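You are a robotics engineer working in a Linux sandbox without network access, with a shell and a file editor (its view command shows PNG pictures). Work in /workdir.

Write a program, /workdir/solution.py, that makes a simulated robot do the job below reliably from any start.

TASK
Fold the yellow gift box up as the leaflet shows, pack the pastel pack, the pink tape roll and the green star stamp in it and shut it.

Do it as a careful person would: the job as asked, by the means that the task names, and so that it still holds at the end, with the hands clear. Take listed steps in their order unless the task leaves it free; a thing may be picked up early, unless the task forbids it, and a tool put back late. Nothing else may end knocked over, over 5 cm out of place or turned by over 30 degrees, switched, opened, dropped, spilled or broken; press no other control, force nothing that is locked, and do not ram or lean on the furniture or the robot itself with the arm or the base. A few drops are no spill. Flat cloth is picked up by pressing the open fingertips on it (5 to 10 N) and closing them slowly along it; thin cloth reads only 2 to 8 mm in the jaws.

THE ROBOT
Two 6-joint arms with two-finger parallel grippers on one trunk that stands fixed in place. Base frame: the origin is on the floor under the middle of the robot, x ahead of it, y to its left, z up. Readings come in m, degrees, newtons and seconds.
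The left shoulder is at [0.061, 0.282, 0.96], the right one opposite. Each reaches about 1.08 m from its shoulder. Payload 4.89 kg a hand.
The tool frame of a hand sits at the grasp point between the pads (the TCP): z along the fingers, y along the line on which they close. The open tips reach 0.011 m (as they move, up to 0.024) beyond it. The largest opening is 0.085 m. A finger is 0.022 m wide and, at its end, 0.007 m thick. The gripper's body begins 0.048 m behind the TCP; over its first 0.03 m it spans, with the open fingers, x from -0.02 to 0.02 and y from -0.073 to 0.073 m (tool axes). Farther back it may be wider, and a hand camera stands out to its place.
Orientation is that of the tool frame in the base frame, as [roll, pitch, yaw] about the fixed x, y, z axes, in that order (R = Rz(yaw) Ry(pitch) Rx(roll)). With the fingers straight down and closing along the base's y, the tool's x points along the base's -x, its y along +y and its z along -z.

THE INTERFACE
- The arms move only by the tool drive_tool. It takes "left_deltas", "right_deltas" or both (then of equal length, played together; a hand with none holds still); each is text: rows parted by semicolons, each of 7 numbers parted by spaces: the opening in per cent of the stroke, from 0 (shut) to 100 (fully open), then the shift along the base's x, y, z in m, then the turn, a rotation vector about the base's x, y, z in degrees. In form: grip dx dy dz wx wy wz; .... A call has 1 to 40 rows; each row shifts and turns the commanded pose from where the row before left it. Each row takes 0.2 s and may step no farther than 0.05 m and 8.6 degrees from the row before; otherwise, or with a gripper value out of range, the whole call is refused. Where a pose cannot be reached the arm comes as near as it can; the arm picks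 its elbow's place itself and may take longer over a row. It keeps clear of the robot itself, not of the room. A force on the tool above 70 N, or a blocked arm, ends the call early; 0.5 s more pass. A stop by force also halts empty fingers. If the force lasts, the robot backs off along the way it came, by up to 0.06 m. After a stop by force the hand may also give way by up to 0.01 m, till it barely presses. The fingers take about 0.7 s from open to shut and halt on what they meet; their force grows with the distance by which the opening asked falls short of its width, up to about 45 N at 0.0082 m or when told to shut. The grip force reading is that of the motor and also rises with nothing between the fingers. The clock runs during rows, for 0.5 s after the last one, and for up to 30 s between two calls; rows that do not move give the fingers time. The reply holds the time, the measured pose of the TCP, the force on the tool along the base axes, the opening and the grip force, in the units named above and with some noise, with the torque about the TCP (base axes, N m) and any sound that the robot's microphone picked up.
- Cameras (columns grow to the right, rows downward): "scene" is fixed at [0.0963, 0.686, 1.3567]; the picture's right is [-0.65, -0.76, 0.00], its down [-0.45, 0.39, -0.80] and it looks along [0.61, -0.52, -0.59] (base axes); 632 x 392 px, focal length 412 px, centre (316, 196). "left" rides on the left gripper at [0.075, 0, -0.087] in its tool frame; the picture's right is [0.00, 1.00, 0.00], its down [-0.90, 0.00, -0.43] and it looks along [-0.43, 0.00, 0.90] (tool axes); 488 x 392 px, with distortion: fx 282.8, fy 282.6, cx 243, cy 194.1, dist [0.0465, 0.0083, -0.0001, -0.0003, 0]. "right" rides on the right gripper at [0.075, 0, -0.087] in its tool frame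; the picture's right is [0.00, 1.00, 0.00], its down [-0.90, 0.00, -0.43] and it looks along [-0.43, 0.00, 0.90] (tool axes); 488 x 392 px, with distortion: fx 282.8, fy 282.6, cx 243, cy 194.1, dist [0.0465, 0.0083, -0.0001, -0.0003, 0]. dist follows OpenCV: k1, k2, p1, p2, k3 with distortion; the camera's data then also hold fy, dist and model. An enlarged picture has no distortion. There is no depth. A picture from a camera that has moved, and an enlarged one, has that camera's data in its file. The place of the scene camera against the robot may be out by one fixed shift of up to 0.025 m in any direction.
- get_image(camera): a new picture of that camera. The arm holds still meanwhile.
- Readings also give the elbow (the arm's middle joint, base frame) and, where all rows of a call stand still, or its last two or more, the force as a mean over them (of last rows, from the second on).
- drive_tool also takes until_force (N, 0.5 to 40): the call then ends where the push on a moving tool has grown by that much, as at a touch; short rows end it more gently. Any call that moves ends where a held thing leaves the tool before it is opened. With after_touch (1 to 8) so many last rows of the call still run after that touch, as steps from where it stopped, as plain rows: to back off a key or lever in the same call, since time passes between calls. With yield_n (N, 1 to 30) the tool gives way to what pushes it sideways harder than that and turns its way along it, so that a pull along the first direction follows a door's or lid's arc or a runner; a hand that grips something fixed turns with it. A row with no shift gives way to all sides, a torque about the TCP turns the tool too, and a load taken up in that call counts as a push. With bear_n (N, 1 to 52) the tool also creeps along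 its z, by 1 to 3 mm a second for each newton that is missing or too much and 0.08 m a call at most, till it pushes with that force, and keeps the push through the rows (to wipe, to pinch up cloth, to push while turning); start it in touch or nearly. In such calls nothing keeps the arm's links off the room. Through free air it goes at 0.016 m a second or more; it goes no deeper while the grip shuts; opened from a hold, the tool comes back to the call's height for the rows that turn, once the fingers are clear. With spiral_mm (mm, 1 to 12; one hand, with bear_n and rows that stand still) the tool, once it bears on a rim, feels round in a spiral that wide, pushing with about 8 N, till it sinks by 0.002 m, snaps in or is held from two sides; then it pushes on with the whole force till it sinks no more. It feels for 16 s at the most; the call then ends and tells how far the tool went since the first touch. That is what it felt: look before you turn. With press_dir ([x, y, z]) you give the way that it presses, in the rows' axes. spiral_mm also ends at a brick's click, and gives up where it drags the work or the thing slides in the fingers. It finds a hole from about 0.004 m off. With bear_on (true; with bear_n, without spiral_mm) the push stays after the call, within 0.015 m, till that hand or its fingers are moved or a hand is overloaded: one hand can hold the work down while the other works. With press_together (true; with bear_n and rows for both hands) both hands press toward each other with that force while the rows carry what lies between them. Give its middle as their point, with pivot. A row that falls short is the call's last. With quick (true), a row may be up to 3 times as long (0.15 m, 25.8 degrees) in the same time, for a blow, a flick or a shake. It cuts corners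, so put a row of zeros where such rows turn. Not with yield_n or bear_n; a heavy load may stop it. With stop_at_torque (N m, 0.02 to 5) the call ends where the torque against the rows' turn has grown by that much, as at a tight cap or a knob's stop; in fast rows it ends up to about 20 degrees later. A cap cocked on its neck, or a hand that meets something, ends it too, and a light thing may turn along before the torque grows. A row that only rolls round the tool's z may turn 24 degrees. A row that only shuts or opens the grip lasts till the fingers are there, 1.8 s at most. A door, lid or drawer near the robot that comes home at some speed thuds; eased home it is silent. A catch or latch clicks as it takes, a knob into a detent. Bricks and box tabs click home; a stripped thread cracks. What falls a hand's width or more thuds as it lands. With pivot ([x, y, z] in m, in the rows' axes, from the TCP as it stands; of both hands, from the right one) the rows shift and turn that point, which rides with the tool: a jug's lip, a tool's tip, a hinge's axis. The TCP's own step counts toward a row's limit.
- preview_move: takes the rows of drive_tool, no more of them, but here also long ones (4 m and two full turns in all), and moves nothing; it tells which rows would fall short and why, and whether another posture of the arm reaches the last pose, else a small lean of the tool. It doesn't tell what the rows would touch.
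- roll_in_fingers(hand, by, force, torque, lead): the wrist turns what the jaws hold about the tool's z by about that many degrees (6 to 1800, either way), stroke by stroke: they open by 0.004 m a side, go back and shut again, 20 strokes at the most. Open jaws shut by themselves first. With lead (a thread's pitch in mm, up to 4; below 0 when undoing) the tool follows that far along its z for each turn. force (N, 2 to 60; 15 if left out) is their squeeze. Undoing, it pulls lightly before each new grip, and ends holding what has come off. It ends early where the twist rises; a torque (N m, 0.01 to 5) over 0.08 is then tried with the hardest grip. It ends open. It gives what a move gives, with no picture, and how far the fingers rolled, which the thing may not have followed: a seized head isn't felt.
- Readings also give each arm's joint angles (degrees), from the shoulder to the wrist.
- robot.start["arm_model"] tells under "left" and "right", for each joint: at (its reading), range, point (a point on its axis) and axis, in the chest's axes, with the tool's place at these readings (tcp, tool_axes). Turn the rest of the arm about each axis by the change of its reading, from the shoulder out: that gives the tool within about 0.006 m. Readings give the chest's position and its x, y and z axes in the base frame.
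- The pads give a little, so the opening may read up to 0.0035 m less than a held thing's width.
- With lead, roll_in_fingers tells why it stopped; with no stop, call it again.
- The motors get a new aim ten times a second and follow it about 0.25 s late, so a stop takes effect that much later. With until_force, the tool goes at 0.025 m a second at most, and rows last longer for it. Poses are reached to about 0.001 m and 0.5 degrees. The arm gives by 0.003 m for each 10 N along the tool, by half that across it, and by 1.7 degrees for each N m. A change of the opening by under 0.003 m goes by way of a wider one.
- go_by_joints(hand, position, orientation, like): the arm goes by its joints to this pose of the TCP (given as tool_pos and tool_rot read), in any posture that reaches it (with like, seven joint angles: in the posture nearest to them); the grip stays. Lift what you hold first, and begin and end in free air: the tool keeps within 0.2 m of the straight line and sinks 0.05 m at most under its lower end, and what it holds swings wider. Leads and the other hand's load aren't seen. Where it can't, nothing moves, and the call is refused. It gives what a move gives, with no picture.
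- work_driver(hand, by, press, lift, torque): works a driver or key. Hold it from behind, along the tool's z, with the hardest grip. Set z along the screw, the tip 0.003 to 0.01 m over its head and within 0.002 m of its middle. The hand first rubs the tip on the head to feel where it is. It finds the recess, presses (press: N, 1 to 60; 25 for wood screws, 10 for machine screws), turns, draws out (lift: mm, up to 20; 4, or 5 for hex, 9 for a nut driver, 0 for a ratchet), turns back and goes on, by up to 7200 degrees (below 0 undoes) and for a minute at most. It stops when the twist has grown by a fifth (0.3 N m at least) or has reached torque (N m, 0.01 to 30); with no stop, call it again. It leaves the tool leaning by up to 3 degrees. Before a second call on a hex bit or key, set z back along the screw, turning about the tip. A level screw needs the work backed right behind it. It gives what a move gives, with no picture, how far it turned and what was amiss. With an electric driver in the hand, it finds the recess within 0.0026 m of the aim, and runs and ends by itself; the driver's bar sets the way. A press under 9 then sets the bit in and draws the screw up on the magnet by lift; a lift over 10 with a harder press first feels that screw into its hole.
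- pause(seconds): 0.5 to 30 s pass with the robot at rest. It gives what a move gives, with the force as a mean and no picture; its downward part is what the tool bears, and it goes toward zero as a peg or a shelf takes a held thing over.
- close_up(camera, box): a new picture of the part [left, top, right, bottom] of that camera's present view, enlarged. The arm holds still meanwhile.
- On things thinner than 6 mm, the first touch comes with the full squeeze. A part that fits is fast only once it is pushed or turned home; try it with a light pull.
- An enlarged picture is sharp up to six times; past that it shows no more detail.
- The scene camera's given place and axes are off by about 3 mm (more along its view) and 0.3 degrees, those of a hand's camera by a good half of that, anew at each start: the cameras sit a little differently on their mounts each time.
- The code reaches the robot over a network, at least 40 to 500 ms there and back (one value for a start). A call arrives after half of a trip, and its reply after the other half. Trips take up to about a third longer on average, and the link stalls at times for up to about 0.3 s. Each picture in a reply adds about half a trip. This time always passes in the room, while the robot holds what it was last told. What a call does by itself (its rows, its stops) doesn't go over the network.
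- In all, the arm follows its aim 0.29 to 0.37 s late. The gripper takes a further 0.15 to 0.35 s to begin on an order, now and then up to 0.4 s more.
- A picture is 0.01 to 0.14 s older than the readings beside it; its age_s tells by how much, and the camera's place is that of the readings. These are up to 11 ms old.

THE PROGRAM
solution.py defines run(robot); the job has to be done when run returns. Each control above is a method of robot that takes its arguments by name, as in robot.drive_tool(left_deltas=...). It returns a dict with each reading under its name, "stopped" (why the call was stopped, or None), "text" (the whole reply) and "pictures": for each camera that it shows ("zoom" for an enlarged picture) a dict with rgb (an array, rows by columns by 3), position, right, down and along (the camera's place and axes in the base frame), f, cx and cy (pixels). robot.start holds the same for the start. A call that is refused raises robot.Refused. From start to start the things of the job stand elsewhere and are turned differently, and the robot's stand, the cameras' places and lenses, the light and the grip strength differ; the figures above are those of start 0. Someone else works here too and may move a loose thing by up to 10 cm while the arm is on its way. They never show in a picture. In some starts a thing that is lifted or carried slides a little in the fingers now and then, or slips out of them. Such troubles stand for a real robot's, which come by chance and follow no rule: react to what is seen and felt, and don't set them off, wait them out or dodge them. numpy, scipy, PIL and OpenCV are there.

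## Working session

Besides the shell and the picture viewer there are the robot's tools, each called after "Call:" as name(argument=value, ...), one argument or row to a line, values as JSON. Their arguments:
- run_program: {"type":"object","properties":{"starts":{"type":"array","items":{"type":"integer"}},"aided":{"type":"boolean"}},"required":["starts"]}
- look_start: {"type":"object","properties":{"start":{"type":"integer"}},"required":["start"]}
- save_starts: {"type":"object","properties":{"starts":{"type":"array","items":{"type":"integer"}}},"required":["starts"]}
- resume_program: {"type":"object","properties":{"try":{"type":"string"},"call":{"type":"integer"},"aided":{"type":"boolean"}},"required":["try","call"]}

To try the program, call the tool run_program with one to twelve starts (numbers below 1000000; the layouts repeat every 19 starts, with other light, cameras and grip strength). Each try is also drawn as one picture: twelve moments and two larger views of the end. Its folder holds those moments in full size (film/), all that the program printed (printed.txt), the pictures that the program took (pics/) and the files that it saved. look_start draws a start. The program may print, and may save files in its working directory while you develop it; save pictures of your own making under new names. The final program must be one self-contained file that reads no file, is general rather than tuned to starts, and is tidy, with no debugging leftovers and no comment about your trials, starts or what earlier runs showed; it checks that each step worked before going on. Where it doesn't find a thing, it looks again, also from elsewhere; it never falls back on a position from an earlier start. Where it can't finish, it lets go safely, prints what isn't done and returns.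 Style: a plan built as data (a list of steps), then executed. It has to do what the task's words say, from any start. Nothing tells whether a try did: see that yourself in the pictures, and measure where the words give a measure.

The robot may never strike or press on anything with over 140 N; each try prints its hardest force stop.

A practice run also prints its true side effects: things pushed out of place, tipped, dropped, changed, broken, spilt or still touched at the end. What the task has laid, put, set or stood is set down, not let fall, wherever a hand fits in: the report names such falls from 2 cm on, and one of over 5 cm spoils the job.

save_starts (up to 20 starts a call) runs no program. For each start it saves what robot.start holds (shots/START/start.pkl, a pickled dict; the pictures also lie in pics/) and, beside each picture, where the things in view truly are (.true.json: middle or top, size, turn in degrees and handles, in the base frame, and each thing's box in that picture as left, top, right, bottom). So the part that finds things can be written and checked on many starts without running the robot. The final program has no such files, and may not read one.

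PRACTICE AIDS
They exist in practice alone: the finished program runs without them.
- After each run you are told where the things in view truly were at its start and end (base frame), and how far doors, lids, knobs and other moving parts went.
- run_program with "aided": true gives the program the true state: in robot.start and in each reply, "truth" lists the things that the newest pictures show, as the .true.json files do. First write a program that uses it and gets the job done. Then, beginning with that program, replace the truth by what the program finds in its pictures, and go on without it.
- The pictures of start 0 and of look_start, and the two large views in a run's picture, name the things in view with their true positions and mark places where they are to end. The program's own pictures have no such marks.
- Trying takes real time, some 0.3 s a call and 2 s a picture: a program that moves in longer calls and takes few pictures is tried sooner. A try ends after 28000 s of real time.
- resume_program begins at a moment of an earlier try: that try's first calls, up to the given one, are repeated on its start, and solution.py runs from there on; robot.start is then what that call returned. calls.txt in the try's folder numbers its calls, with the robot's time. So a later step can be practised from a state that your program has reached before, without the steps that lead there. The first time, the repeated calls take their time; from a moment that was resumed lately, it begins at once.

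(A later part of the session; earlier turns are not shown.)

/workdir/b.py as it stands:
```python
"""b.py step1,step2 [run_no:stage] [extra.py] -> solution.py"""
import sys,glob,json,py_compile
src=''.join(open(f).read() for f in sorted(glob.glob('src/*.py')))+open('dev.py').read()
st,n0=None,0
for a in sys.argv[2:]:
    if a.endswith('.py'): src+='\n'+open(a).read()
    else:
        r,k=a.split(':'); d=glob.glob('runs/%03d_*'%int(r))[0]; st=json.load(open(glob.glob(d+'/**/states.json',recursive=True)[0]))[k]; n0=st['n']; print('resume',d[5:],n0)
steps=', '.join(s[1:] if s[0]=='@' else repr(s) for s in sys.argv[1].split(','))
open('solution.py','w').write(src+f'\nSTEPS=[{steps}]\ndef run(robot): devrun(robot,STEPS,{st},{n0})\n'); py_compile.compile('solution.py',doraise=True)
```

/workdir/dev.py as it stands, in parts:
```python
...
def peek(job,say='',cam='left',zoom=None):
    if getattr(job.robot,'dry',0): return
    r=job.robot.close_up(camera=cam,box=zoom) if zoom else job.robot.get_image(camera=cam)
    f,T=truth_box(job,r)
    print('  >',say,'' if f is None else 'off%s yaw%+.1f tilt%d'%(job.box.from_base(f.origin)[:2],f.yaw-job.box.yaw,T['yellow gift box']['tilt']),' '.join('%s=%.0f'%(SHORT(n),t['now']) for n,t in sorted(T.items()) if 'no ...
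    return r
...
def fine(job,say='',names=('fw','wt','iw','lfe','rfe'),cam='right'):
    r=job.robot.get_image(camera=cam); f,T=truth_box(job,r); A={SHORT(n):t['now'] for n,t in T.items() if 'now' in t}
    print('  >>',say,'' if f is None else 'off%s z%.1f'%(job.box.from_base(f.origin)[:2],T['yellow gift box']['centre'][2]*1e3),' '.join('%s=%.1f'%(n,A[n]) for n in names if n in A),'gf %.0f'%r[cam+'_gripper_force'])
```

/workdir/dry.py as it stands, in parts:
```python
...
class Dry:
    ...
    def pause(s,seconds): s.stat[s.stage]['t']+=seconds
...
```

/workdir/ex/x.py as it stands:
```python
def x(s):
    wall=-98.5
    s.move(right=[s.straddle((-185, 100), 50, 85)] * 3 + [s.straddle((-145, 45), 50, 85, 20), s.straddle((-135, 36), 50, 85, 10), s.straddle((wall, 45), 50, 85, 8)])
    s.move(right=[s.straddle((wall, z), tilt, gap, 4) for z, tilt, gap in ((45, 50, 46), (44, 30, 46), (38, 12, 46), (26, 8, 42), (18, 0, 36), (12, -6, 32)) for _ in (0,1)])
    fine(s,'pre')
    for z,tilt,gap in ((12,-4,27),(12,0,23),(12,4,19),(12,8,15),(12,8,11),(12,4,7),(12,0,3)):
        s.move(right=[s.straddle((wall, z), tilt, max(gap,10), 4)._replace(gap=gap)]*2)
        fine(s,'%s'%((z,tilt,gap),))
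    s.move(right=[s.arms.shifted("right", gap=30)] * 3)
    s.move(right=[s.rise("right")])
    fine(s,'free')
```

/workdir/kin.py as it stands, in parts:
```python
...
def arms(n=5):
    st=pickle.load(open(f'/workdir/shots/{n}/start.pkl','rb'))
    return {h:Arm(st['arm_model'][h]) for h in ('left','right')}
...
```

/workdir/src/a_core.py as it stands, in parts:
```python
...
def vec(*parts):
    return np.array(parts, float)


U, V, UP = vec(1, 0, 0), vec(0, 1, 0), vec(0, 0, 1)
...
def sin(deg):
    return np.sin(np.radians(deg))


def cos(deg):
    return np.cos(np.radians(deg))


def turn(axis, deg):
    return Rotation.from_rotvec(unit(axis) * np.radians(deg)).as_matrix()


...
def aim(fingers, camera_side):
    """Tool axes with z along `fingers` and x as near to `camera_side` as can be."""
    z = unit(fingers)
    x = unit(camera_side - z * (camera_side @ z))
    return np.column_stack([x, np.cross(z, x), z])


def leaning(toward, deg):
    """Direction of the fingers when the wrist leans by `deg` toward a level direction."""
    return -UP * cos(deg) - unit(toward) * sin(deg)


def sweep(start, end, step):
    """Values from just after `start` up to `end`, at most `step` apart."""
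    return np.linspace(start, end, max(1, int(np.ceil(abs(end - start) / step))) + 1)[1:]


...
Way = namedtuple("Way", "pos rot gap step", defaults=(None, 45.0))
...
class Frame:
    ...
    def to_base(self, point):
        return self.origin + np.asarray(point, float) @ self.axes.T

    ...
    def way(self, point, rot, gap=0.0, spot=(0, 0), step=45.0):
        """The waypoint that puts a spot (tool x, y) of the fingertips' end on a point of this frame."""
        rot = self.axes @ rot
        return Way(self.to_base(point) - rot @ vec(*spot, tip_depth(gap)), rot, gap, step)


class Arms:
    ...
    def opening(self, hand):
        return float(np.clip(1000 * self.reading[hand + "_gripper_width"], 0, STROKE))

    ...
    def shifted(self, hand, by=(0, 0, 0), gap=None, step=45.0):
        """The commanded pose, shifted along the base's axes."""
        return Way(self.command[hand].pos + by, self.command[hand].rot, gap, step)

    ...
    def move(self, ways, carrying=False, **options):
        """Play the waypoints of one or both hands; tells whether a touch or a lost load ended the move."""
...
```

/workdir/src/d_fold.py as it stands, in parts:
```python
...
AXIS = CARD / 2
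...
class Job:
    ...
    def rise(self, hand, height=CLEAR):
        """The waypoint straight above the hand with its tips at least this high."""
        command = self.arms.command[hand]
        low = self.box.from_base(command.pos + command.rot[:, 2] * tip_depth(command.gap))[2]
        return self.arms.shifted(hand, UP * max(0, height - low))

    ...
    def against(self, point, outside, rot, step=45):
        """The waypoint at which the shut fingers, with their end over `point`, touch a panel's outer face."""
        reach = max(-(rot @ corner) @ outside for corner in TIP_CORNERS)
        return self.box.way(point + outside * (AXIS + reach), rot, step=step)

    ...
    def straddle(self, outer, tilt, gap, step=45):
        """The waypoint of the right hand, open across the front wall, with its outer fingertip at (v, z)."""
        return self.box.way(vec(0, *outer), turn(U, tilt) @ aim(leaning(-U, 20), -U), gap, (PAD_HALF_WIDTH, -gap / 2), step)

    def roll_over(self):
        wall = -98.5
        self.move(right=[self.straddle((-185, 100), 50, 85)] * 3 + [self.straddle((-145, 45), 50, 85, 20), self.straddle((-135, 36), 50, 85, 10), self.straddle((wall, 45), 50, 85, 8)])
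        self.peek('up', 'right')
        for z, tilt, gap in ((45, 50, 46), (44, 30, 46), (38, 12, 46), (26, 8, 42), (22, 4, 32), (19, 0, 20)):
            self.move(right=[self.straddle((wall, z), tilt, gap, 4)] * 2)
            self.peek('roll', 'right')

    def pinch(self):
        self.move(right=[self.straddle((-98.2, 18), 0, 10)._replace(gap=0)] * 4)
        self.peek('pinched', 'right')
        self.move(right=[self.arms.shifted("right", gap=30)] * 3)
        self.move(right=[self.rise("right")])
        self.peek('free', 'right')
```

Call:
resume_program(
  try="021_start5",
  call=78,
  aided=true,
)

```text
start 5: the program crashed; ended at 213 s after 3 calls; force stops 0; side effects: gift box is still touched; gift box front is still touched; gift box inner is still touched; picture: runs/023_start5/film.png
truly, at the start (base frame, m): yellow gift box middle [0.68, 0.185, 0.741], turned 0.0 degrees; pastel pack middle [0.695, -0.135, 0.754], turned 87.0 degrees; yellow gift box inside top [0.68, 0.187, 0.743], turned 0.0 degrees; pink tape roll middle [0.787, -0.13, 0.754], turned 81.0 degrees; green star stamp middle [0.843, -0.177, 0.755], turned 69.0 degrees; yellow gift box left side middle [0.553, 0.186, 0.741], turned to 0.0 degrees (shut 90.0, open 0.0); yellow gift box left back ear middle [0.553, 0.307, 0.741], turned to 0.0 degrees (shut 90.0, open 0.0); yellow gift box back wall middle [0.68, 0.308, 0.741], turned to -0.0 degrees (shut 90.0, open 0.0); wooden board middle [0.759, -0.145, 0.745], turned 81.0 degrees; yellow gift box left front ear middle [0.553, 0.063, 0.741], turned to -0.0 degrees (shut 90.0, open 0.0); yellow gift box front wall middle [0.68, 0.063, 0.741], turned to -0.0 degrees (shut 90.0, open 0.0); yellow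 gift box left lid wing middle [0.563, 0.428, 0.741], turned to 0.0 degrees (shut 90.0, open 0.0); yellow gift box lid middle [0.68, 0.425, 0.741], turned to 0.0 degrees (shut 90.0, open 0.0); yellow gift box right side middle [0.807, 0.185, 0.741], turned to 0.0 degrees (shut 90.0, open 0.0); yellow gift box right back ear middle [0.807, 0.307, 0.741], turned to 0.0 degrees (shut 90.0, open 0.0); yellow gift box wall top middle [0.68, 0.034, 0.741], turned to -0.0 degrees (shut 90.0, open 0.0)
truly, at the end (base frame, m): yellow gift box middle [0.637, 0.229, 0.741], turned 1.0 degrees; pastel pack middle [0.695, -0.135, 0.754], turned 87.0 degrees; yellow gift box inside top [0.637, 0.23, 0.743], turned 1.0 degrees; pink tape roll middle [0.787, -0.13, 0.754], turned 81.0 degrees; green star stamp middle [0.843, -0.177, 0.755], turned 69.0 degrees; yellow gift box inner wall middle [0.638, 0.151, 0.769], turned to 53.1 degrees (shut 90.0, open 0.0); yellow gift box wall top middle [0.638, 0.136, 0.792], turned to 97.7 degrees (shut 90.0, open 0.0); yellow gift box front wall middle [0.638, 0.132, 0.767], turned to 90.5 degrees (shut 90.0, open 0.0); yellow gift box back wall middle [0.636, 0.351, 0.741], turned to 0.3 degrees (shut 90.0, open 0.0); yellow gift box left front ear middle [0.566, 0.135, 0.767], turned to 90.0 degrees (shut 90.0, open 0.0); yellow gift box right front ear middle [0.71, 0.136, 0.767], turned to 90.0 degrees (shut 90.0, open 0.0); yellow gift box left back ear middle [0.563, 0.324, 0.767], turned to 84.1 degrees (shut 90.0, open 0.0); yellow gift box right side middle [0.739, 0.23, 0.767], turned to 90.0 degrees (shut 90.0, open 0.0); yellow gift box left side middle [0.536, 0.227, 0.767], turned to 90.0 degrees (shut 90.0, open 0.0);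 yellow gift box lid middle [0.635, 0.468, 0.742], turned to -0.3 degrees (shut 90.0, open 0.0); yellow gift box left lid wing middle [0.517, 0.47, 0.742], turned to 0.0 degrees (shut 90.0, open 0.0)
truly, parts that move: yellow gift box left side turns from 90 (shut) to 0 (open) degrees: 0 at the start, 0 to 90 on the way, 90 at the end; yellow gift box left back ear turns from 90 (shut) to 0 (open) degrees: 0 at the start, 0 to 84.1 on the way, 84.1 at the end; yellow gift box back wall turns from 90 (shut) to 0 (open) degrees: -0 at the start, -0 to 0.3 on the way, 0.3 at the end; yellow gift box left front ear turns from 90 (shut) to 0 (open) degrees: -0 at the start, -0 to 90 on the way, 90 at the end; yellow gift box front wall turns from 90 (shut) to 0 (open) degrees: -0 at the start, -0 to 90.5 on the way, 90.5 at the end; yellow gift box left lid wing turns from 90 (shut) to 0 (open) degrees: 0 at the start, 0 to 0 on the way, 0 at the end; yellow gift box lid turns from 90 (shut) to 0 (open) degrees: 0 at the start, -0.3 to 0 on the way, -0.3 at the end; yellow gift box right side turns from 90 (shut) to 0 (open) degrees: 0 at the start, 0 to 90 on the way, 90 at the end
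== x #78 rt0
#79 t206 r[8.6 -73.9 79.6] F[0.7 -2.7 -0.7] e[-1.8 0.2 -0.3] w85.0
#80 t213 r[8.2 -82. 18.3] F[0. -0.7 5.8] e[-2.2 0.1 4.1] w33.6
Traceback (most recent call last):
  File "solution.py", line 469, in run
    def run(robot): devrun(robot,STEPS,{'n': 78, 'cmd': {'left': [[633.46, 297.97, 750.8], [-0.45, -173.792, 46.567], 0.0], 'right': [[626.76, 83.62, 878.49], [4.096, 158.721, 20.825], 0.0]}, 'frames': {'box': [[635.7, 226.5, 740.0], -0.3], 'home': [[680.3, 185.0, 740.0], 0.0]}},78)
                    ~~~~~~^^^^^^^^^^^^^^^^^^^^^^^^^^^^^^^^^^^^^^^^^^^^^^^^^^^^^^^^^^^^^^^^^^^^^^^^^^^^^^^^^^^^^^^^^^^^^^^^^^^^^^^^^^^^^^^^^^^^^^^^^^^^^^^^^^^^^^^^^^^^^^^^^^^^^^^^^^^^^^^^^^^^^^^^^^^^^^^^^^^^^^^^^^^^^^^^^^^^^^^^^^^^^^^^^^^^^^^^^^^^^^^^^^^^^^^^^^^^^^^^^^^^^^^^^^^^^^^^^
  File "solution.py", line 448, in devrun
    try: getattr(job,s)() if isinstance(s,str) else s(job)
                                                    ~^^^^^
  File "solution.py", line 460, in x
    fine(s,'pre')
    ~~~~^^^^^^^^^
  File "solution.py", line 454, in fine
    print('  >>',say,'' if f is None else 'off%s z%.1f'%(job.box.from_base(f.origin)[:2],T['yellow gift box']['centre'][2]*1e3),' '.join('%s=%.1f'%(n,A[n]) for n in names if n in A),'gf %.0f'%r[cam+'_gripper_force'])
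                                                                                                                                                                                                ~^^^^^^^^^^^^^^^^^^^^^^
KeyError: 'right_gripper_force'
```

```bash
cd /workdir && sed -i "s/'gf %.0f'%r\[cam+'_gripper_force'\]/'gf %.0f'%job.arms.reading.get(cam+'_gripper_force',-1)/" dev.py && python3 b.py @x 21:roll_over ex/x.py
```

```text
resume 021_start5 78
```

Call:
resume_program(
  try="021_start5",
  call=78,
  aided=true,
)

```text
start 5: the program ran to its end; ended at 235 s after 20 calls; force stops 0; side effects: gift box is still touched; picture: runs/024_start5/film.png
truly, at the start (base frame, m): yellow gift box middle [0.68, 0.185, 0.741], turned 0.0 degrees; pastel pack middle [0.695, -0.135, 0.754], turned 87.0 degrees; yellow gift box inside top [0.68, 0.187, 0.743], turned 0.0 degrees; pink tape roll middle [0.787, -0.13, 0.754], turned 81.0 degrees; green star stamp middle [0.843, -0.177, 0.755], turned 69.0 degrees; yellow gift box left side middle [0.553, 0.186, 0.741], turned to 0.0 degrees (shut 90.0, open 0.0); yellow gift box left back ear middle [0.553, 0.307, 0.741], turned to 0.0 degrees (shut 90.0, open 0.0); yellow gift box back wall middle [0.68, 0.308, 0.741], turned to -0.0 degrees (shut 90.0, open 0.0); wooden board middle [0.759, -0.145, 0.745], turned 81.0 degrees; yellow gift box left front ear middle [0.553, 0.063, 0.741], turned to -0.0 degrees (shut 90.0, open 0.0); yellow gift box front wall middle [0.68, 0.063, 0.741], turned to -0.0 degrees (shut 90.0, open 0.0); yellow gift box left lid wing middle [0.563, 0.428, 0.741], turned to 0.0 degrees (shut 90.0, open 0.0); yellow gift box lid middle [0.68, 0.425, 0.741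], turned to 0.0 degrees (shut 90.0, open 0.0); yellow gift box right side middle [0.807, 0.185, 0.741], turned to 0.0 degrees (shut 90.0, open 0.0); yellow gift box right back ear middle [0.807, 0.307, 0.741], turned to 0.0 degrees (shut 90.0, open 0.0); yellow gift box wall top middle [0.68, 0.034, 0.741], turned to -0.0 degrees (shut 90.0, open 0.0)
truly, at the end (base frame, m): yellow gift box middle [0.637, 0.227, 0.741], turned 1.0 degrees; pastel pack middle [0.695, -0.135, 0.754], turned 87.0 degrees; yellow gift box inside top [0.637, 0.229, 0.743], turned 1.0 degrees; pink tape roll middle [0.787, -0.13, 0.754], turned 81.0 degrees; green star stamp middle [0.843, -0.177, 0.755], turned 69.0 degrees; yellow gift box back wall middle [0.636, 0.349, 0.742], turned to 0.4 degrees (shut 90.0, open 0.0); yellow gift box right back ear middle [0.709, 0.324, 0.767], turned to 84.3 degrees (shut 90.0, open 0.0); yellow gift box left back ear middle [0.563, 0.322, 0.767], turned to 84.0 degrees (shut 90.0, open 0.0); yellow gift box inner wall middle [0.638, 0.125, 0.795], turned to 56.2 degrees (shut 90.0, open 0.0); yellow gift box wall top middle [0.638, 0.1, 0.785], turned to 56.4 degrees (shut 90.0, open 0.0); yellow gift box front wall middle [0.638, 0.115, 0.762], turned to 52.0 degrees (shut 90.0, open 0.0); yellow gift box right side middle [0.738, 0.228, 0.767], turned to 89.8 degrees (shut 90.0, open 0.0); yellow gift box left side middle [0.535, 0.226, 0.767], turned to 90.0 degrees (shut 90.0, open 0.0); yellow gift box left front ear middle [0.565, 0.132, 0.767], turned to 87.4 degrees (shut 90.0, open 0.0); yellow gift box right front ear middle [0.71, 0.133, 0.767], turned to 87.2 degrees (shut 90.0, open 0.0); yellow gift box lid middle [0.635, 0.466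, 0.742], turned to -0.4 degrees (shut 90.0, open 0.0)
truly, parts that move: yellow gift box left side turns from 90 (shut) to 0 (open) degrees: 0 at the start, 0 to 90 on the way, 90 at the end; yellow gift box left back ear turns from 90 (shut) to 0 (open) degrees: 0 at the start, 0 to 84.1 on the way, 84 at the end; yellow gift box back wall turns from 90 (shut) to 0 (open) degrees: -0 at the start, -0 to 0.4 on the way, 0.4 at the end; yellow gift box left front ear turns from 90 (shut) to 0 (open) degrees: -0 at the start, -0 to 90 on the way, 87.4 at the end; yellow gift box front wall turns from 90 (shut) to 0 (open) degrees: -0 at the start, -0 to 90.5 on the way, 52 at the end; yellow gift box left lid wing turns from 90 (shut) to 0 (open) degrees: 0 at the start, 0 to 0 on the way, 0 at the end; yellow gift box lid turns from 90 (shut) to 0 (open) degrees: 0 at the start, -0.4 to 0 on the way, -0.4 at the end; yellow gift box right side turns from 90 (shut) to 0 (open) degrees: 0 at the start, 0 to 90.1 on the way, 89.8 at the end
== x #78 rt0
#79 t206 r[8.6 -73.9 79.6] F[0.7 -2.7 -0.7] e[-1.8 0.2 -0.3] w85.0
#80 t213 r[8.2 -81.9 17.9] F[0.2 -0.8 6.1] e[-2.1 0.2 3.7] w34.0
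  >> pre off[1.3 2.5] z741.0 fw=90.5 wt=98.0 iw=52.8 lfe=90.0 rfe=90.0 gf 4
#82 t215 r[8.6 -83.9 16.7] F[1. 2. 2.7] e[-1.8 0.7 1.9] w27.8
  >> (12, -4, 27) off[1.3 2.5] z741.0 fw=90.5 wt=97.3 iw=59.7 lfe=90.0 rfe=90.0 gf 2
#84 t218 r[8.2 -86. 17.5] F[-0.4 0.9 1.7] e[-2. 0.9 1.1] w32.8
  >> (12, 0, 23) off[1.3 1.5] z741.0 fw=88.6 wt=94.2 iw=60.0 lfe=89.5 rfe=89.5 gf 0
#86 t221 r[7.6 -85.7 15.8] F[1.1 10.2 0.7] e[-2.8 3.4 -0.9] w23.4
  >> (12, 4, 19) off[1.3 1.5] z741.0 fw=88.8 wt=94.0 iw=66.7 lfe=89.5 rfe=89.5 gf 13
#88 t223 r[7.2 -88.4 16.3] F[-2.1 6.2 0.1] e[-3.1 3.1 -0.6] w19.3
  >> (12, 8, 15) off[1.3 0.5] z741.0 fw=88.7 wt=82.9 iw=82.9 lfe=89.5 rfe=89.5 gf 12
#90 t225 r[7.4 -89.1 16.7] F[-2. 9.7 0.1] e[-2.8 4.2 0.1] w18.1
  >> (12, 8, 11) off[1.3 0.5] z741.0 fw=88.8 wt=79.0 iw=89.2 lfe=89.5 rfe=89.5 gf 25
#92 t227 r[7.7 -89.7 17. ] F[-0.2 9.9 1.2] e[-2.6 3.7 0.8] w16.8
  >> (12, 4, 7) off[1.3 0.5] z741.0 fw=88.9 wt=76.6 iw=93.0 lfe=89.6 rfe=89.6 gf 23
#94 t229 r[7.5 -90.2 17.7] F[-0.2 5.8 3.2] e[-2.9 2.9 1.9] w15.6
  >> (12, 0, 3) off[1.3 0.5] z741.0 fw=89.1 wt=74.4 iw=96.6 lfe=89.6 rfe=89.6 gf 20
#96 t233 r[7.1 -89.8 18.5] F[-1.3 2.4 0.4] e[-3. 3.3 1.9] w31.1
  >> free off[1.3 0.5] z741.0 fw=52.0 wt=56.4 iw=56.2 lfe=87.4 rfe=87.2 gf 0
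```

```bash
cd /workdir && cat > ex/x.py <<'E'
def x(s):
    wall=-98.5
    s.move(right=[s.straddle((-185, 100), 50, 85)] * 3 + [s.straddle((-145, 45), 50, 85, 20), s.straddle((-135, 36), 50, 85, 10), s.straddle((wall, 45), 50, 85, 8)])
    s.move(right=[s.straddle((wall, z), tilt, gap, 4) for z, tilt, gap in ((45, 50, 46), (44, 30, 46), (38, 12, 46), (26, 8, 42), (18, 0, 36), (12, -6, 32)) for _ in (0,1)])
    fine(s,'pre')
    for z,tilt,gap,g in ((12,-4,24,0),(12,4,18,0),(12,10,12,0),(12,4,10,0),(12,-4,10,0)):
        s.move(right=[s.straddle((wall, z), tilt, gap, 4)._replace(gap=g)]*6)
        fine(s,'%s'%((z,tilt,gap),))
    s.move(right=[s.arms.shifted("right", gap=30)] * 3)
    s.move(right=[s.rise("right")])
    fine(s,'free')
E
python3 b.py @x 21:roll_over ex/x.py
```

```text
resume 021_start5 78
```

Call:
resume_program(
  try="021_start5",
  call=78,
  aided=true,
)

```text
start 5: the program ran to its end; ended at 232 s after 16 calls; force stops 0; side effects: gift box is still touched; picture: runs/025_start5/film.png
truly, at the start (base frame, m): yellow gift box middle [0.68, 0.185, 0.741], turned 0.0 degrees; pastel pack middle [0.695, -0.135, 0.754], turned 87.0 degrees; yellow gift box inside top [0.68, 0.187, 0.743], turned 0.0 degrees; pink tape roll middle [0.787, -0.13, 0.754], turned 81.0 degrees; green star stamp middle [0.843, -0.177, 0.755], turned 69.0 degrees; yellow gift box left side middle [0.553, 0.186, 0.741], turned to 0.0 degrees (shut 90.0, open 0.0); yellow gift box left back ear middle [0.553, 0.307, 0.741], turned to 0.0 degrees (shut 90.0, open 0.0); yellow gift box back wall middle [0.68, 0.308, 0.741], turned to -0.0 degrees (shut 90.0, open 0.0); wooden board middle [0.759, -0.145, 0.745], turned 81.0 degrees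; yellow gift box left front ear middle [0.553, 0.063, 0.741], turned to -0.0 degrees (shut 90.0, open 0.0); yellow gift box front wall middle [0.68, 0.063, 0.741], turned to -0.0 degrees (shut 90.0, open 0.0); yellow gift box left lid wing middle [0.563, 0.428, 0.741], turned to 0.0 degrees (shut 90.0, open 0.0); yellow gift box lid middle [0.68, 0.425, 0.741], turned to 0.0 degrees (shut 90.0, open 0.0); yellow gift box right side middle [0.807, 0.185, 0.741], turned to 0.0 degrees (shut 90.0, open 0.0); yellow gift box right back ear middle [0.807, 0.307, 0.741], turned to 0.0 degrees (shut 90.0, open 0.0); yellow gift box wall top middle [0.68, 0.034, 0.741], turned to -0.0 degrees (shut 90.0, open 0.0)
truly, at the end (base frame, m): yellow gift box middle [0.637, 0.228, 0.741], turned 1.0 degrees; pastel pack middle [0.695, -0.135, 0.754], turned 87.0 degrees; yellow gift box inside top [0.637, 0.23, 0.743], turned 1.0 degrees; pink tape roll middle [0.787, -0.13, 0.754], turned 81.0 degrees; green star stamp middle [0.843, -0.177, 0.755], turned 69.0 degrees; yellow gift box back wall middle [0.636, 0.35, 0.742], turned to 0.3 degrees (shut 90.0, open 0.0); yellow gift box right back ear middle [0.709, 0.325, 0.767], turned to 84.3 degrees (shut 90.0, open 0.0); yellow gift box wall top middle [0.638, 0.134, 0.793], turned to 75.8 degrees (shut 90.0, open 0.0); yellow gift box left back ear middle [0.563, 0.323, 0.767], turned to 84.0 degrees (shut 90.0, open 0.0); yellow gift box inner wall middle [0.638, 0.138, 0.769], turned to 103.1 degrees (shut 90.0, open 0.0); yellow gift box front wall middle [0.638, 0.131, 0.767], turned to 89.6 degrees (shut 90.0, open 0.0); yellow gift box right side middle [0.738, 0.229, 0.767], turned to 89.9 degrees (shut 90.0, open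 0.0); yellow gift box left front ear middle [0.566, 0.134, 0.767], turned to 89.6 degrees (shut 90.0, open 0.0); yellow gift box left side middle [0.535, 0.227, 0.767], turned to 90.0 degrees (shut 90.0, open 0.0); yellow gift box right front ear middle [0.71, 0.135, 0.767], turned to 89.6 degrees (shut 90.0, open 0.0); yellow gift box lid middle [0.635, 0.467, 0.742], turned to -0.3 degrees (shut 90.0, open 0.0)
truly, parts that move: yellow gift box left side turns from 90 (shut) to 0 (open) degrees: 0 at the start, 0 to 90 on the way, 90 at the end; yellow gift box left back ear turns from 90 (shut) to 0 (open) degrees: 0 at the start, 0 to 84.1 on the way, 84 at the end; yellow gift box back wall turns from 90 (shut) to 0 (open) degrees: -0 at the start, -0 to 0.3 on the way, 0.3 at the end; yellow gift box left front ear turns from 90 (shut) to 0 (open) degrees: -0 at the start, -0 to 91 on the way, 89.6 at the end; yellow gift box front wall turns from 90 (shut) to 0 (open) degrees: -0 at the start, -0 to 90.5 on the way, 89.6 at the end; yellow gift box left lid wing turns from 90 (shut) to 0 (open) degrees: 0 at the start, 0 to 0 on the way, 0 at the end; yellow gift box lid turns from 90 (shut) to 0 (open) degrees: 0 at the start, -0.3 to 0 on the way, -0.3 at the end; yellow gift box right side turns from 90 (shut) to 0 (open) degrees: 0 at the start, 0 to 90.1 on the way, 89.9 at the end
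== x #78 rt0
#79 t206 r[8.6 -73.9 79.6] F[0.7 -2.7 -0.7] e[-1.8 0.2 -0.3] w85.0
#80 t213 r[8.2 -81.9 17.9] F[0.2 -0.8 6.1] e[-2.1 0.2 3.7] w34.0
  >> pre off[1.3 2.5] z741.0 fw=90.5 wt=98.0 iw=52.8 lfe=90.0 rfe=90.0 gf 4
#82 t216 r[8.3 -86.1 17.9] F[-1.8 -3.3 5.9] e[-2.2 -0.4 3.1] w21.3
  >> (12, -4, 24) off[1.3 2.5] z741.0 fw=90.5 wt=80.5 iw=84.0 lfe=91.0 rfe=91.0 gf 22
#84 t218 r[8.5 -88.9 17.8] F[2.9 1.4 4.7] e[-1.9 0.8 1.4] w14.7
  >> (12, 4, 18) off[1.3 2.5] z741.0 fw=89.2 wt=73.3 iw=98.7 lfe=89.6 rfe=89.6 gf 25
#86 t221 r[8.5 -89.7 17.8] F[1.6 9.7 4.1] e[-1.9 4. 1.1] w14.3
  >> (12, 10, 12) off[1.3 1.5] z741.0 fw=89.3 wt=70.0 iw=103.6 lfe=89.6 rfe=89.6 gf 24
#88 t224 r[8.2 -90.3 18.2] F[1.2 6.8 3.1] e[-2.2 3.3 2. ] w12.9
  >> (12, 4, 10) off[1.3 1.5] z741.0 fw=89.5 wt=70.6 iw=104.0 lfe=89.6 rfe=89.6 gf 21
#90 t227 r[8.3 -92.1 18.2] F[-2. -3.7 7.2] e[-2.2 0.7 2.8] w10.9
  >> (12, -4, 10) off[1.3 1.5] z741.0 fw=90.5 wt=70.7 iw=109.4 lfe=90.0 rfe=90.0 gf 25
  >> free off[1.3 1.5] z741.0 fw=89.6 wt=75.8 iw=103.2 lfe=89.6 rfe=89.6 gf 0
```

```bash
cd /workdir && cat > ex/x.py <<'E'
def x(s):
    rot=aim(leaning(-U,0),-U)
    at=lambda z,step=45: s.box.way(vec(0,-88,z),rot,step=step)
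    s.move(right=[at(80)]*4+[at(62)])
    for z in (54,51,48,45,42):
        s.move(right=[at(z,3)]*3)
        fine(s,'z%d'%z)
    s.robot.pause(seconds=3)
    s.move(right=[at(110)])
    fine(s,'free')
    s.robot.pause(seconds=5)
    fine(s,'free')
E
python3 b.py @x 25:END ex/x.py
```

```text
resume 025_start5 94
```

Call:
resume_program(
  try="025_start5",
  call=94,
  aided=true,
)

```text
start 5: the program ran to its end; ended at 258 s after 16 calls; force stops 0; side effects: gift box is still touched; picture: runs/026_start5/film.png
truly, at the start (base frame, m): yellow gift box middle [0.68, 0.185, 0.741], turned 0.0 degrees; pastel pack middle [0.695, -0.135, 0.754], turned 87.0 degrees; yellow gift box inside top [0.68, 0.187, 0.743], turned 0.0 degrees; pink tape roll middle [0.787, -0.13, 0.754], turned 81.0 degrees; green star stamp middle [0.843, -0.177, 0.755], turned 69.0 degrees; yellow gift box left side middle [0.553, 0.186, 0.741], turned to 0.0 degrees (shut 90.0, open 0.0); yellow gift box left back ear middle [0.553, 0.307, 0.741], turned to 0.0 degrees (shut 90.0, open 0.0); yellow gift box back wall middle [0.68, 0.308, 0.741], turned to -0.0 degrees (shut 90.0, open 0.0); wooden board middle [0.759, -0.145, 0.745], turned 81.0 degrees; yellow gift box left front ear middle [0.553, 0.063, 0.741], turned to -0.0 degrees (shut 90.0, open 0.0); yellow gift box front wall middle [0.68, 0.063, 0.741], turned to -0.0 degrees (shut 90.0, open 0.0); yellow gift box left lid wing middle [0.563, 0.428, 0.741], turned to 0.0 degrees (shut 90.0, open 0.0); yellow gift box lid middle [0.68, 0.425, 0.741], turned to 0.0 degrees (shut 90.0, open 0.0); yellow gift box right side middle [0.807, 0.185, 0.741], turned to 0.0 degrees (shut 90.0, open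 0.0); yellow gift box right back ear middle [0.807, 0.307, 0.741], turned to 0.0 degrees (shut 90.0, open 0.0); yellow gift box wall top middle [0.68, 0.034, 0.741], turned to -0.0 degrees (shut 90.0, open 0.0)
truly, at the end (base frame, m): yellow gift box middle [0.637, 0.228, 0.741], turned 0.0 degrees; pastel pack middle [0.695, -0.135, 0.754], turned 87.0 degrees; yellow gift box inside top [0.637, 0.229, 0.743], turned 0.0 degrees; pink tape roll middle [0.787, -0.13, 0.754], turned 81.0 degrees; green star stamp middle [0.843, -0.177, 0.755], turned 69.0 degrees; yellow gift box back wall middle [0.636, 0.35, 0.742], turned to 0.3 degrees (shut 90.0, open 0.0); yellow gift box right back ear middle [0.709, 0.324, 0.767], turned to 84.3 degrees (shut 90.0, open 0.0); yellow gift box left back ear middle [0.563, 0.323, 0.767], turned to 84.0 degrees (shut 90.0, open 0.0); yellow gift box wall top middle [0.638, 0.134, 0.792], turned to 92.1 degrees (shut 90.0, open 0.0); yellow gift box inner wall middle [0.638, 0.138, 0.767], turned to 87.1 degrees (shut 90.0, open 0.0); yellow gift box front wall middle [0.638, 0.131, 0.767], turned to 89.5 degrees (shut 90.0, open 0.0); yellow gift box right side middle [0.738, 0.228, 0.767], turned to 89.9 degrees (shut 90.0, open 0.0); yellow gift box left side middle [0.535, 0.227, 0.767], turned to 89.9 degrees (shut 90.0, open 0.0); yellow gift box left front ear middle [0.565, 0.134, 0.767], turned to 89.6 degrees (shut 90.0, open 0.0); yellow gift box right front ear middle [0.71, 0.135, 0.767], turned to 89.6 degrees (shut 90.0, open 0.0); yellow gift box lid middle [0.635, 0.467, 0.742], turned to -0.3 degrees (shut 90.0, open 0.0)
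truly, parts that move: yellow gift box left side turns from 90 (shut) to 0 (open) degrees: 0 at the start, 0 to 90 on the way, 89.9 at the end; yellow gift box left back ear turns from 90 (shut) to 0 (open) degrees: 0 at the start, 0 to 84.1 on the way, 84 at the end; yellow gift box back wall turns from 90 (shut) to 0 (open) degrees: -0 at the start, -0 to 0.3 on the way, 0.3 at the end; yellow gift box left front ear turns from 90 (shut) to 0 (open) degrees: -0 at the start, -0 to 91.7 on the way, 89.6 at the end; yellow gift box front wall turns from 90 (shut) to 0 (open) degrees: -0 at the start, -0 to 90.6 on the way, 89.5 at the end; yellow gift box left lid wing turns from 90 (shut) to 0 (open) degrees: 0 at the start, 0 to 0 on the way, 0 at the end; yellow gift box lid turns from 90 (shut) to 0 (open) degrees: 0 at the start, -0.3 to 0 on the way, -0.3 at the end; yellow gift box right side turns from 90 (shut) to 0 (open) degrees: 0 at the start, 0 to 90.1 on the way, 89.9 at the end
== x #94 rt0
  >> z54 off[1.3 1.5] z741.0 fw=89.6 wt=77.6 iw=101.5 lfe=89.6 rfe=89.6 gf 21
#98 t239 r[-2.9 -87.6 54.4] F[-0.9 -0.7 7.2] e[-2.8 0.5 3.4] w0.0 heard: click, click
  >> z51 off[1.3 1.5] z741.0 fw=89.8 wt=81.1 iw=98.0 lfe=89.6 rfe=89.6 gf 21
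#100 t241 r[-2.8 -87. 54.2] F[-4.2 -1.1 12.9] e[-2.7 1. 6.2] w0.0
  >> z48 off[1.3 1.5] z741.0 fw=90.3 wt=81.1 iw=98.0 lfe=89.8 rfe=89.8 gf 21
#102 t243 r[-2.9 -86.8 53.6] F[-2.9 0.8 18. ] e[-2.8 1.2 8.6] w0.0
  >> z45 off[1.3 1.5] z741.0 fw=90.3 wt=84.2 iw=95.0 lfe=89.8 rfe=89.8 gf 21
#104 t245 r[-2.6 -86.4 52.9] F[-4.3 -0.2 20.2] e[-2.6 1.6 10.9] w0.0
  >> z42 off[1.3 1.5] z741.0 fw=90.5 wt=92.0 iw=87.2 lfe=90.0 rfe=90.0 gf 21
  >> free off[1.3 1.5] z741.0 fw=89.4 wt=92.1 iw=87.1 lfe=89.6 rfe=89.6 gf 22
  >> free off[1.3 1.5] z741.0 fw=89.5 wt=92.1 iw=87.1 lfe=89.6 rfe=89.6 gf 22
```

```bash
cd /workdir
python3 - <<'E'
s=open('src/d_fold.py').read()
a=s.index('    def roll_over(self):')
s=s[:a]+'''    def roll_over(self):
        wall = -98.5
        self.move(right=[self.straddle((-185, 100), 50, 85)] * 3 + [self.straddle((-145, 45), 50, 85, 20), self.straddle((-135, 36), 50, 85, 10), self.straddle((wall, 45), 50, 85, 8)])
        self.move(right=[self.straddle((wall, z), tilt, gap, 4) for z, tilt, gap in (
            (45, 50, 46), (44, 30, 46), (38, 12, 46), (26, 8, 42), (18, 0, 36), (12, -6, 32)) for _ in range(2)])
        self.peek('rolled', 'right')
        for tilt in (-4, 9, -5, 9, -5, 9, -5):
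            gap = np.clip(self.arms.opening("right") - 6, 10, 24)
            self.move(right=[self.straddle((wall + 0.5, 12), tilt, gap, 4)._replace(gap=0)] * 6)
            if tilt < 0 and not self.arms.opening("right") > 11.5:
                break
        self.move(right=[self.straddle((wall + 0.5, 11), -12, 10, 4)._replace(gap=0)] * 3)
        self.peek('pinched', 'right')
        self.move(right=[self.arms.shifted("right", gap=30)] * 3)

    def press_tabs(self):
        at = lambda z, step=45: self.box.way(vec(0, -88.5, z), aim(leaning(-U, 10), -U), step=step)
        self.move(right=[self.rise("right", 75), at(75), at(75), at(75), at(60), at(43, 3), at(43), at(43), at(75)])
        self.peek('pressed', 'right')

    def grip_front(self):
        at = lambda z, gap: self.box.way(vec(0, -93, z), aim(leaning(-U, 20), -U), gap, step=20)
        self.move(right=[at(75, 35), at(75, 35), at(18, 35), at(18, 12)._replace(gap=0), at(18, 12)._replace(gap=0)], left=[self.rise("left", 90)])
        self.move(right=[self.arms.shifted("right")])

    def back_wall(self):
        lean = lambda deg: aim(leaning(V, deg), -U)
        polar = lambda radius, angle: vec(0, 96.5 + radius * cos(angle), AXIS + radius * sin(angle))
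        level = self.arms.command["right"]
        edge, tilt = self.box.to_base(vec(0, -98, 0)), turn(self.box.axes @ U, 9)
        tilted = Way(edge + tilt @ (level.pos - edge), tilt @ level.rot, 0, 3)
        self.move(left=[self.box.way((0, 410, 120), lean(55)), self.box.way((0, 410, 16), lean(55))], right=[tilted])
        self.peek('tilted')
        self.move(left=[self.box.way((0, 356, 16), lean(55), step=15)])
        self.move(right=[level._replace(step=3)])
        self.peek('under')
        ways = [self.box.way(polar(radius, angle), lean(deg), step=25) for radius, angle, deg in (
            (258, 12, 55), (256, 25, 55), (252, 40, 55), (235, 52, 55), (180, 62, 55), (120, 64, 55), (70, 58, 52), (46, 56, 50))]
        self.move(left=ways[:4])
        self.peek('half')
        self.move(left=ways[4:])
        self.peek('low')
        self.move(left=[self.against(vec(0, 94.5, 40), V, lean(50), 5)] * 20)
        self.peek('up')
        self.move(left=[self.box.way((0, 190, 40), lean(55), step=15), self.box.way((0, 290, 120), lean(50))])
        self.peek('free')

    def lid_frame(self, wall, lid):
        """The lid's hinge, the direction along the lid and the normal of its inner face."""
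        slope = wall + lid
        return (vec(0, 96.5 + 51 * cos(wall), AXIS + 51 * sin(wall)),
                V * cos(slope) + UP * sin(slope), UP * cos(slope) - V * sin(slope))

    def fold_wing(self, side, pose=(54, 18), peak=135):
        hinge, along, inward = self.lid_frame(*pose)

        def at(angle, gap, height=150, step=45):
            out = U * side * cos(angle) + inward * sin(angle)
            return self.box.way(hinge + U * side * 97 + along * height + out * 27, aim(-along - 0.15 * out, -side * out), gap, step=step)

        self.move(left=[self.rise("left", 330), at(0, 70, 260), at(0, 70, 195)])
        self.peek('wing')
        self.move(left=[at(0, 70, 148, 15), at(0, 3, 148)._replace(gap=0)])
        self.move(left=[at(0, 3, 148)._replace(gap=0)])
        self.peek('gripped')
        self.move(left=[at(angle, 3, 148)._replace(gap=0) for angle in sweep(0, peak, 8)])
        self.robot.pause(seconds=4)
        self.peek('peak')
        self.move(left=[at(angle, 3, 148)._replace(gap=0) for angle in sweep(peak, 0.6 * peak, 8)])
        self.move(left=[at(0.6 * peak, 25, 148)] * 3 + [at(0.6 * peak, 25, 250)])
        self.peek('free')

    def wings(self):
        self.fold_wing(-1)
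        self.fold_wing(1)
'''
open('src/d_fold.py','w').write(s)
E
python3 b.py near_side,draw_near,far_side,back_ears,front_ears,front_wall,crease_top,roll_over,press_tabs,grip_front,back_wall,wings && python3 dry.py;  python3 b.py roll_over,press_tabs,grip_front,back_wall 21:roll_over
```

```text
               0        1        5        7        8        9        12       16       x        x        x       
near_side       37/37    66/39    59/79    39/40    66/79    28/57    52/60    47/48    66/18    35/60    26/91   (8, 4) w2 69 t 33
draw_near       58/40    85/41    78/80    59/43    88/80    51/59    72/61    66/50    87/22    56/61    52/92   (8, 7) w2 67 t 14
far_side        71/51    72/50    71/67    71/48    71/41    71/68    72/67    71/42    71/51    72/41    71/64   (8, 8) w2 67 t 34
back_ears       44/65    44/65    45/80    42/64    38/60    48/80    49/80    38/61    45/65    38/61    42/78   (8, 7) w2 80 t 25
front_ears      86/2  !  86/2  !  85/59    84/27    80/48    89/35    90/31    80/46    87/2  !  80/48    83/66   (8, 8) w2 60 t 45 ('right', [32.0, 86.0, 2.0, 110.0, 87.0, -7.0])
front_wall     103/2  ! 116/2  ! 125/59   124/29   122/49   128/35   128/32   122/47   106/2  ! 122/49   124/67   (8, 8) w2 80 t 12 ('right', [32.0, 86.0, 2.0, 107.0, 87.0, -7.0])
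crease_top      67/51    67/53    67/80    67/61    67/75    67/62    67/60    67/74    67/46    67/76    67/87   (8, 8) w2 67 t 18
roll_over       47/31    48/33    48/68    48/46    48/64    48/45    48/42    48/62    48/20    49/64    48/77   (8, 8) w2 51 t 18
press_tabs      51/28    52/31    51/67    51/44    52/63    52/44    52/40    51/61    51/17    52/63    52/76   (8, 8) w2 58 t 4
grip_front      69/42    69/43    69/74    69/54    69/69    69/54    69/52    69/68    69/35    70/69    69/82   (8, 11) w2 60 t 4
back_wall      119/42   120/43   120/74   119/52   120/66   120/56   120/54   119/65   119/36   120/66   120/80   (10, 8) w2 41 t 23
wings          125/25   126/25   125/57   125/30   126/35   125/49   125/48   126/34   125/21   126/35   126/59   (6, 4) w2 50 t 42
resume 021_start5 78
```

Call:
resume_program(
  try="021_start5",
  call=78,
  aided=true,
)

```text
start 5: the program ran to its end; ended at 262 s after 26 calls; force stops 0; side effects: gift box front is still touched; gift box inner is still touched; picture: runs/027_start5/film.png
truly, at the start (base frame, m): yellow gift box middle [0.68, 0.185, 0.741], turned 0.0 degrees; pastel pack middle [0.695, -0.135, 0.754], turned 87.0 degrees; yellow gift box inside top [0.68, 0.187, 0.743], turned 0.0 degrees; pink tape roll middle [0.787, -0.13, 0.754], turned 81.0 degrees; green star stamp middle [0.843, -0.177, 0.755], turned 69.0 degrees; yellow gift box left side middle [0.553, 0.186, 0.741], turned to 0.0 degrees (shut 90.0, open 0.0); yellow gift box left back ear middle [0.553, 0.307, 0.741], turned to 0.0 degrees (shut 90.0, open 0.0); yellow gift box back wall middle [0.68, 0.308, 0.741], turned to -0.0 degrees (shut 90.0, open 0.0); wooden board middle [0.759, -0.145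, 0.745], turned 81.0 degrees; yellow gift box left front ear middle [0.553, 0.063, 0.741], turned to -0.0 degrees (shut 90.0, open 0.0); yellow gift box front wall middle [0.68, 0.063, 0.741], turned to -0.0 degrees (shut 90.0, open 0.0); yellow gift box left lid wing middle [0.563, 0.428, 0.741], turned to 0.0 degrees (shut 90.0, open 0.0); yellow gift box lid middle [0.68, 0.425, 0.741], turned to 0.0 degrees (shut 90.0, open 0.0); yellow gift box right side middle [0.807, 0.185, 0.741], turned to 0.0 degrees (shut 90.0, open 0.0); yellow gift box right back ear middle [0.807, 0.307, 0.741], turned to 0.0 degrees (shut 90.0, open 0.0); yellow gift box wall top middle [0.68, 0.034, 0.741], turned to -0.0 degrees (shut 90.0, open 0.0)
truly, at the end (base frame, m): yellow gift box middle [0.636, 0.227, 0.742], turned 0.0 degrees; pastel pack middle [0.695, -0.135, 0.754], turned 87.0 degrees; yellow gift box inside top [0.636, 0.229, 0.743], turned 0.0 degrees; pink tape roll middle [0.787, -0.13, 0.754], turned 81.0 degrees; green star stamp middle [0.843, -0.177, 0.755], turned 69.0 degrees; yellow gift box wall top middle [0.635, 0.134, 0.793], turned to 87.3 degrees (shut 90.0, open 0.0); yellow gift box inner wall middle [0.635, 0.137, 0.768], turned to 93.2 degrees (shut 90.0, open 0.0); yellow gift box front wall middle [0.635, 0.131, 0.768], turned to 89.5 degrees (shut 90.0, open 0.0); yellow gift box left front ear middle [0.563, 0.134, 0.768], turned to 89.6 degrees (shut 90.0, open 0.0); yellow gift box left side middle [0.534, 0.228, 0.767], turned to 89.9 degrees (shut 90.0, open 0.0); yellow gift box right side middle [0.737, 0.227, 0.767], turned to 90.0 degrees (shut 90.0, open 0.0); yellow gift box lid middle [0.636, 0.388, 0.844], turned to 66.6 degrees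 (shut 90.0, open 0.0); yellow gift box lid flap middle [0.636, 0.407, 0.955], turned to -1.3 degrees (shut 90.0, open 0.0); yellow gift box right lid wing middle [0.753, 0.388, 0.848], turned to 0.1 degrees (shut 90.0, open 0.0); yellow gift box left lid wing middle [0.519, 0.389, 0.848], turned to 0.0 degrees (shut 90.0, open 0.0); yellow gift box left back ear middle [0.563, 0.324, 0.767], turned to 84.1 degrees (shut 90.0, open 0.0)
truly, parts that move: yellow gift box left side turns from 90 (shut) to 0 (open) degrees: 0 at the start, 0 to 90 on the way, 89.9 at the end; yellow gift box left back ear turns from 90 (shut) to 0 (open) degrees: 0 at the start, 0 to 88.2 on the way, 84.1 at the end; yellow gift box back wall turns from 90 (shut) to 0 (open) degrees: -0 at the start, -2.8 to 31.6 on the way, 31.6 at the end; yellow gift box left front ear turns from 90 (shut) to 0 (open) degrees: -0 at the start, -0 to 92.3 on the way, 89.6 at the end; yellow gift box front wall turns from 90 (shut) to 0 (open) degrees: -0 at the start, -0 to 90.6 on the way, 89.5 at the end; yellow gift box left lid wing turns from 90 (shut) to 0 (open) degrees: 0 at the start, 0 to 0 on the way, 0 at the end; yellow gift box lid turns from 90 (shut) to 0 (open) degrees: 0 at the start, -1.5 to 119.6 on the way, 66.6 at the end; yellow gift box right side turns from 90 (shut) to 0 (open) degrees: 0 at the start, 0 to 90 on the way, 90 at the end
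== roll_over #78 rt0
#79 t206 r[8.6 -73.9 79.6] F[0.7 -2.7 -0.7] e[-1.8 0.2 -0.3] w85.0
#80 t213 r[8.2 -82. 18.3] F[0. -0.7 5.8] e[-2.2 0.1 4.1] w33.6
  > rolled off[1.3 2.5] yaw+0.9 tilt0 fw=90 iw=53 lbe=84 lfe=90 ls=90 rbe=84 rfe=90 rs=90 wt=98
#82 t216 r[8.4 -85.8 18.1] F[-3.8 -4.4 4.9] e[-2.1 -0.6 3.2] w22.1
#83 t218 r[8.3 -89.3 17.9] F[1.4 1.3 1.8] e[-2.1 1.5 1. ] w14.8
#84 t221 r[8.3 -92. 18.1] F[-2. -1. 7.7] e[-2.1 0.2 2.8] w11.4
#85 t223 r[8.6 -94. 17.4] F[-1.5 -11. 9.2] e[-1.8 -2.1 3.8] w16.0 heard: click, click
  > pinched off[1.3 1.5] yaw+0.9 tilt0 iw=100 wt=80
== press_tabs #87 rt53
  > pressed off[1.3 1.5] yaw+0.9 tilt0 iw=92 wt=87
== grip_front #89 rt63
== back_wall #91 rt74
  > tilted off[ 1.3 -0.5] yaw+0.0 tilt8 bw=-3
  > under off[0.3 0.5] yaw-0.7 tilt0 l=5
#97 t248 l[0.9 240.7 185. ] F[0.4 2.2 0.2] e[0.9 -0.5 -1.5] w0.0
  > half off[0.3 0.5] yaw+0.3 tilt1 lbe=86 l=15 lff=2 rbe=86
#99 t252 l[1.9 123.6 38.8] F[0.9 5.8 3.9] e[1.9 1.4 -0.7] w0.0
  > low off[ 0.3 -0.5] yaw-0.2 tilt0 bw=29 lbe=84 l=119 rbe=84
#101 t258 l[3.3 108.8 44.3] F[1. 22.3 14.3] e[3.2 8.6 4.5] w0.0
  > up off[ 1.3 -5.5] yaw-0.3 tilt0 bw=32 lbe=88 lff=-4 rbe=88
  > free off[0.3 0.5] yaw+0.3 tilt0 lbe=84 l=67 lff=-1 rbe=84
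```

View /workdir/runs/027_start5/film.png

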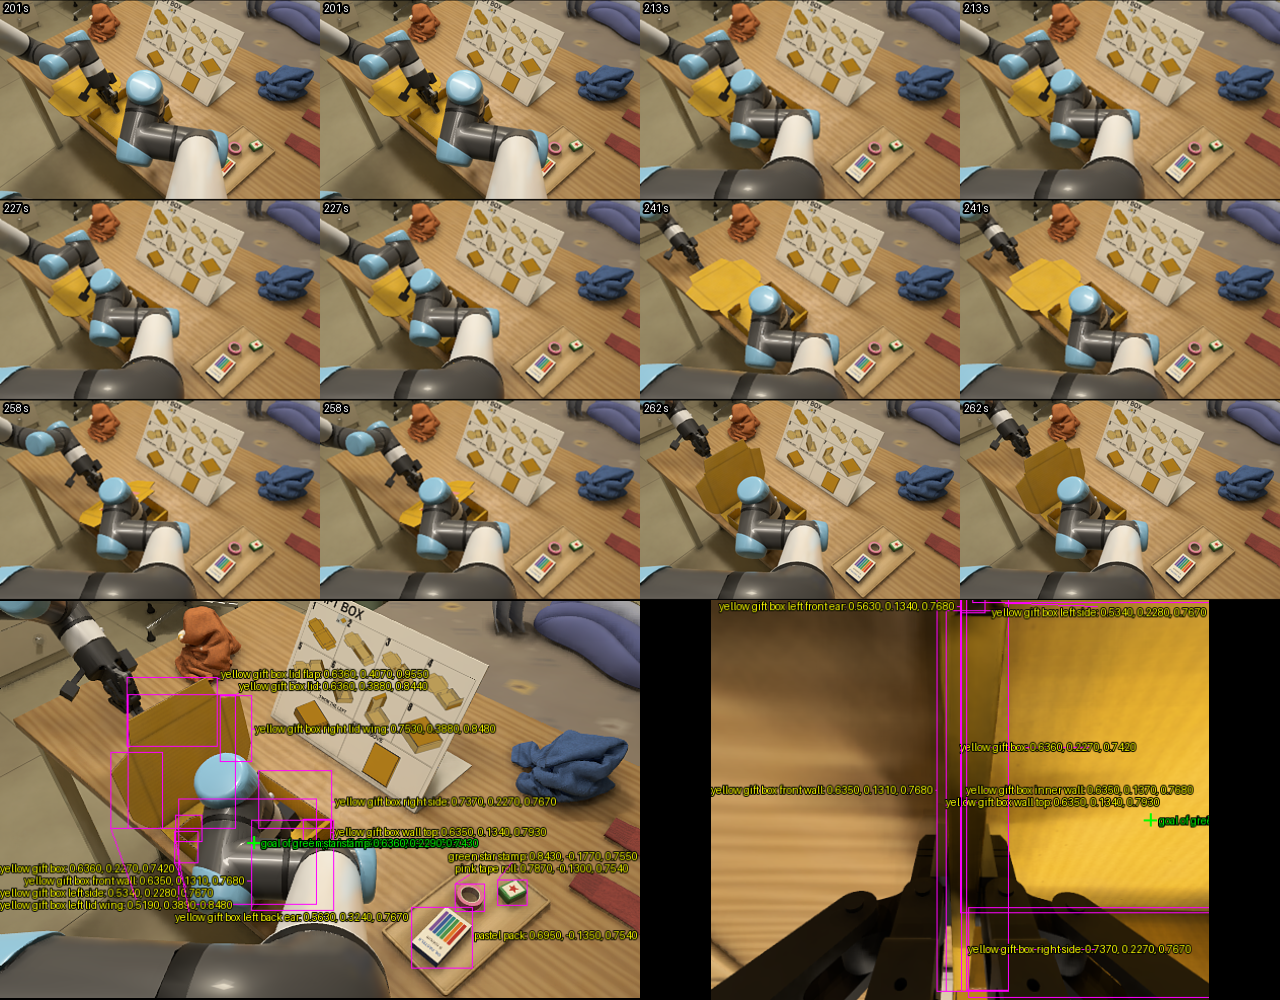

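```bash
cd /workdir && python3 - <<'E'
s=open('src/d_fold.py').read()
a=s.index("        self.peek('tilted')"); b=s.index('    def lid_frame')
s=s[:a]+'''        self.move(left=[self.box.way((0, 356, 16), lean(55), step=15)])
        self.move(right=[level._replace(step=3)])
        ways = [self.box.way(polar(np.interp(angle, (10, 100), (258, 235)), angle), lean(np.interp(angle, (40, 100), (55, 35))), step=30)
                for angle in sweep(4, 96, 7)]
        self.move(left=ways[:8])
        self.peek('half', 'scene')
        self.move(left=ways[8:] + ways[-1:] * 10)
        self.peek('top', 'scene')
        self.move(left=ways[:6:-1] + [self.box.way(polar(290, 40), lean(55)), self.box.way((0, 260, 12), lean(55))])
        self.peek('rest')
        ways = [self.against(polar(42, angle), V * sin(angle) - UP * cos(angle), lean(55), 12) for angle in sweep(21, 94, 8)]
        self.move(left=[self.box.way((0, 175, 11), lean(55))] + ways + ways[-1:] * 18)
        self.peek('up')
        self.move(left=[self.box.way((0, 190, 30), lean(55), step=15), self.box.way((0, 290, 120), lean(50))])
        self.peek('free')

'''+s[b:]
open('src/d_fold.py','w').write(s)
E
python3 b.py back_wall,wings 27:back_wall
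```

```text
resume 027_start5 91
```

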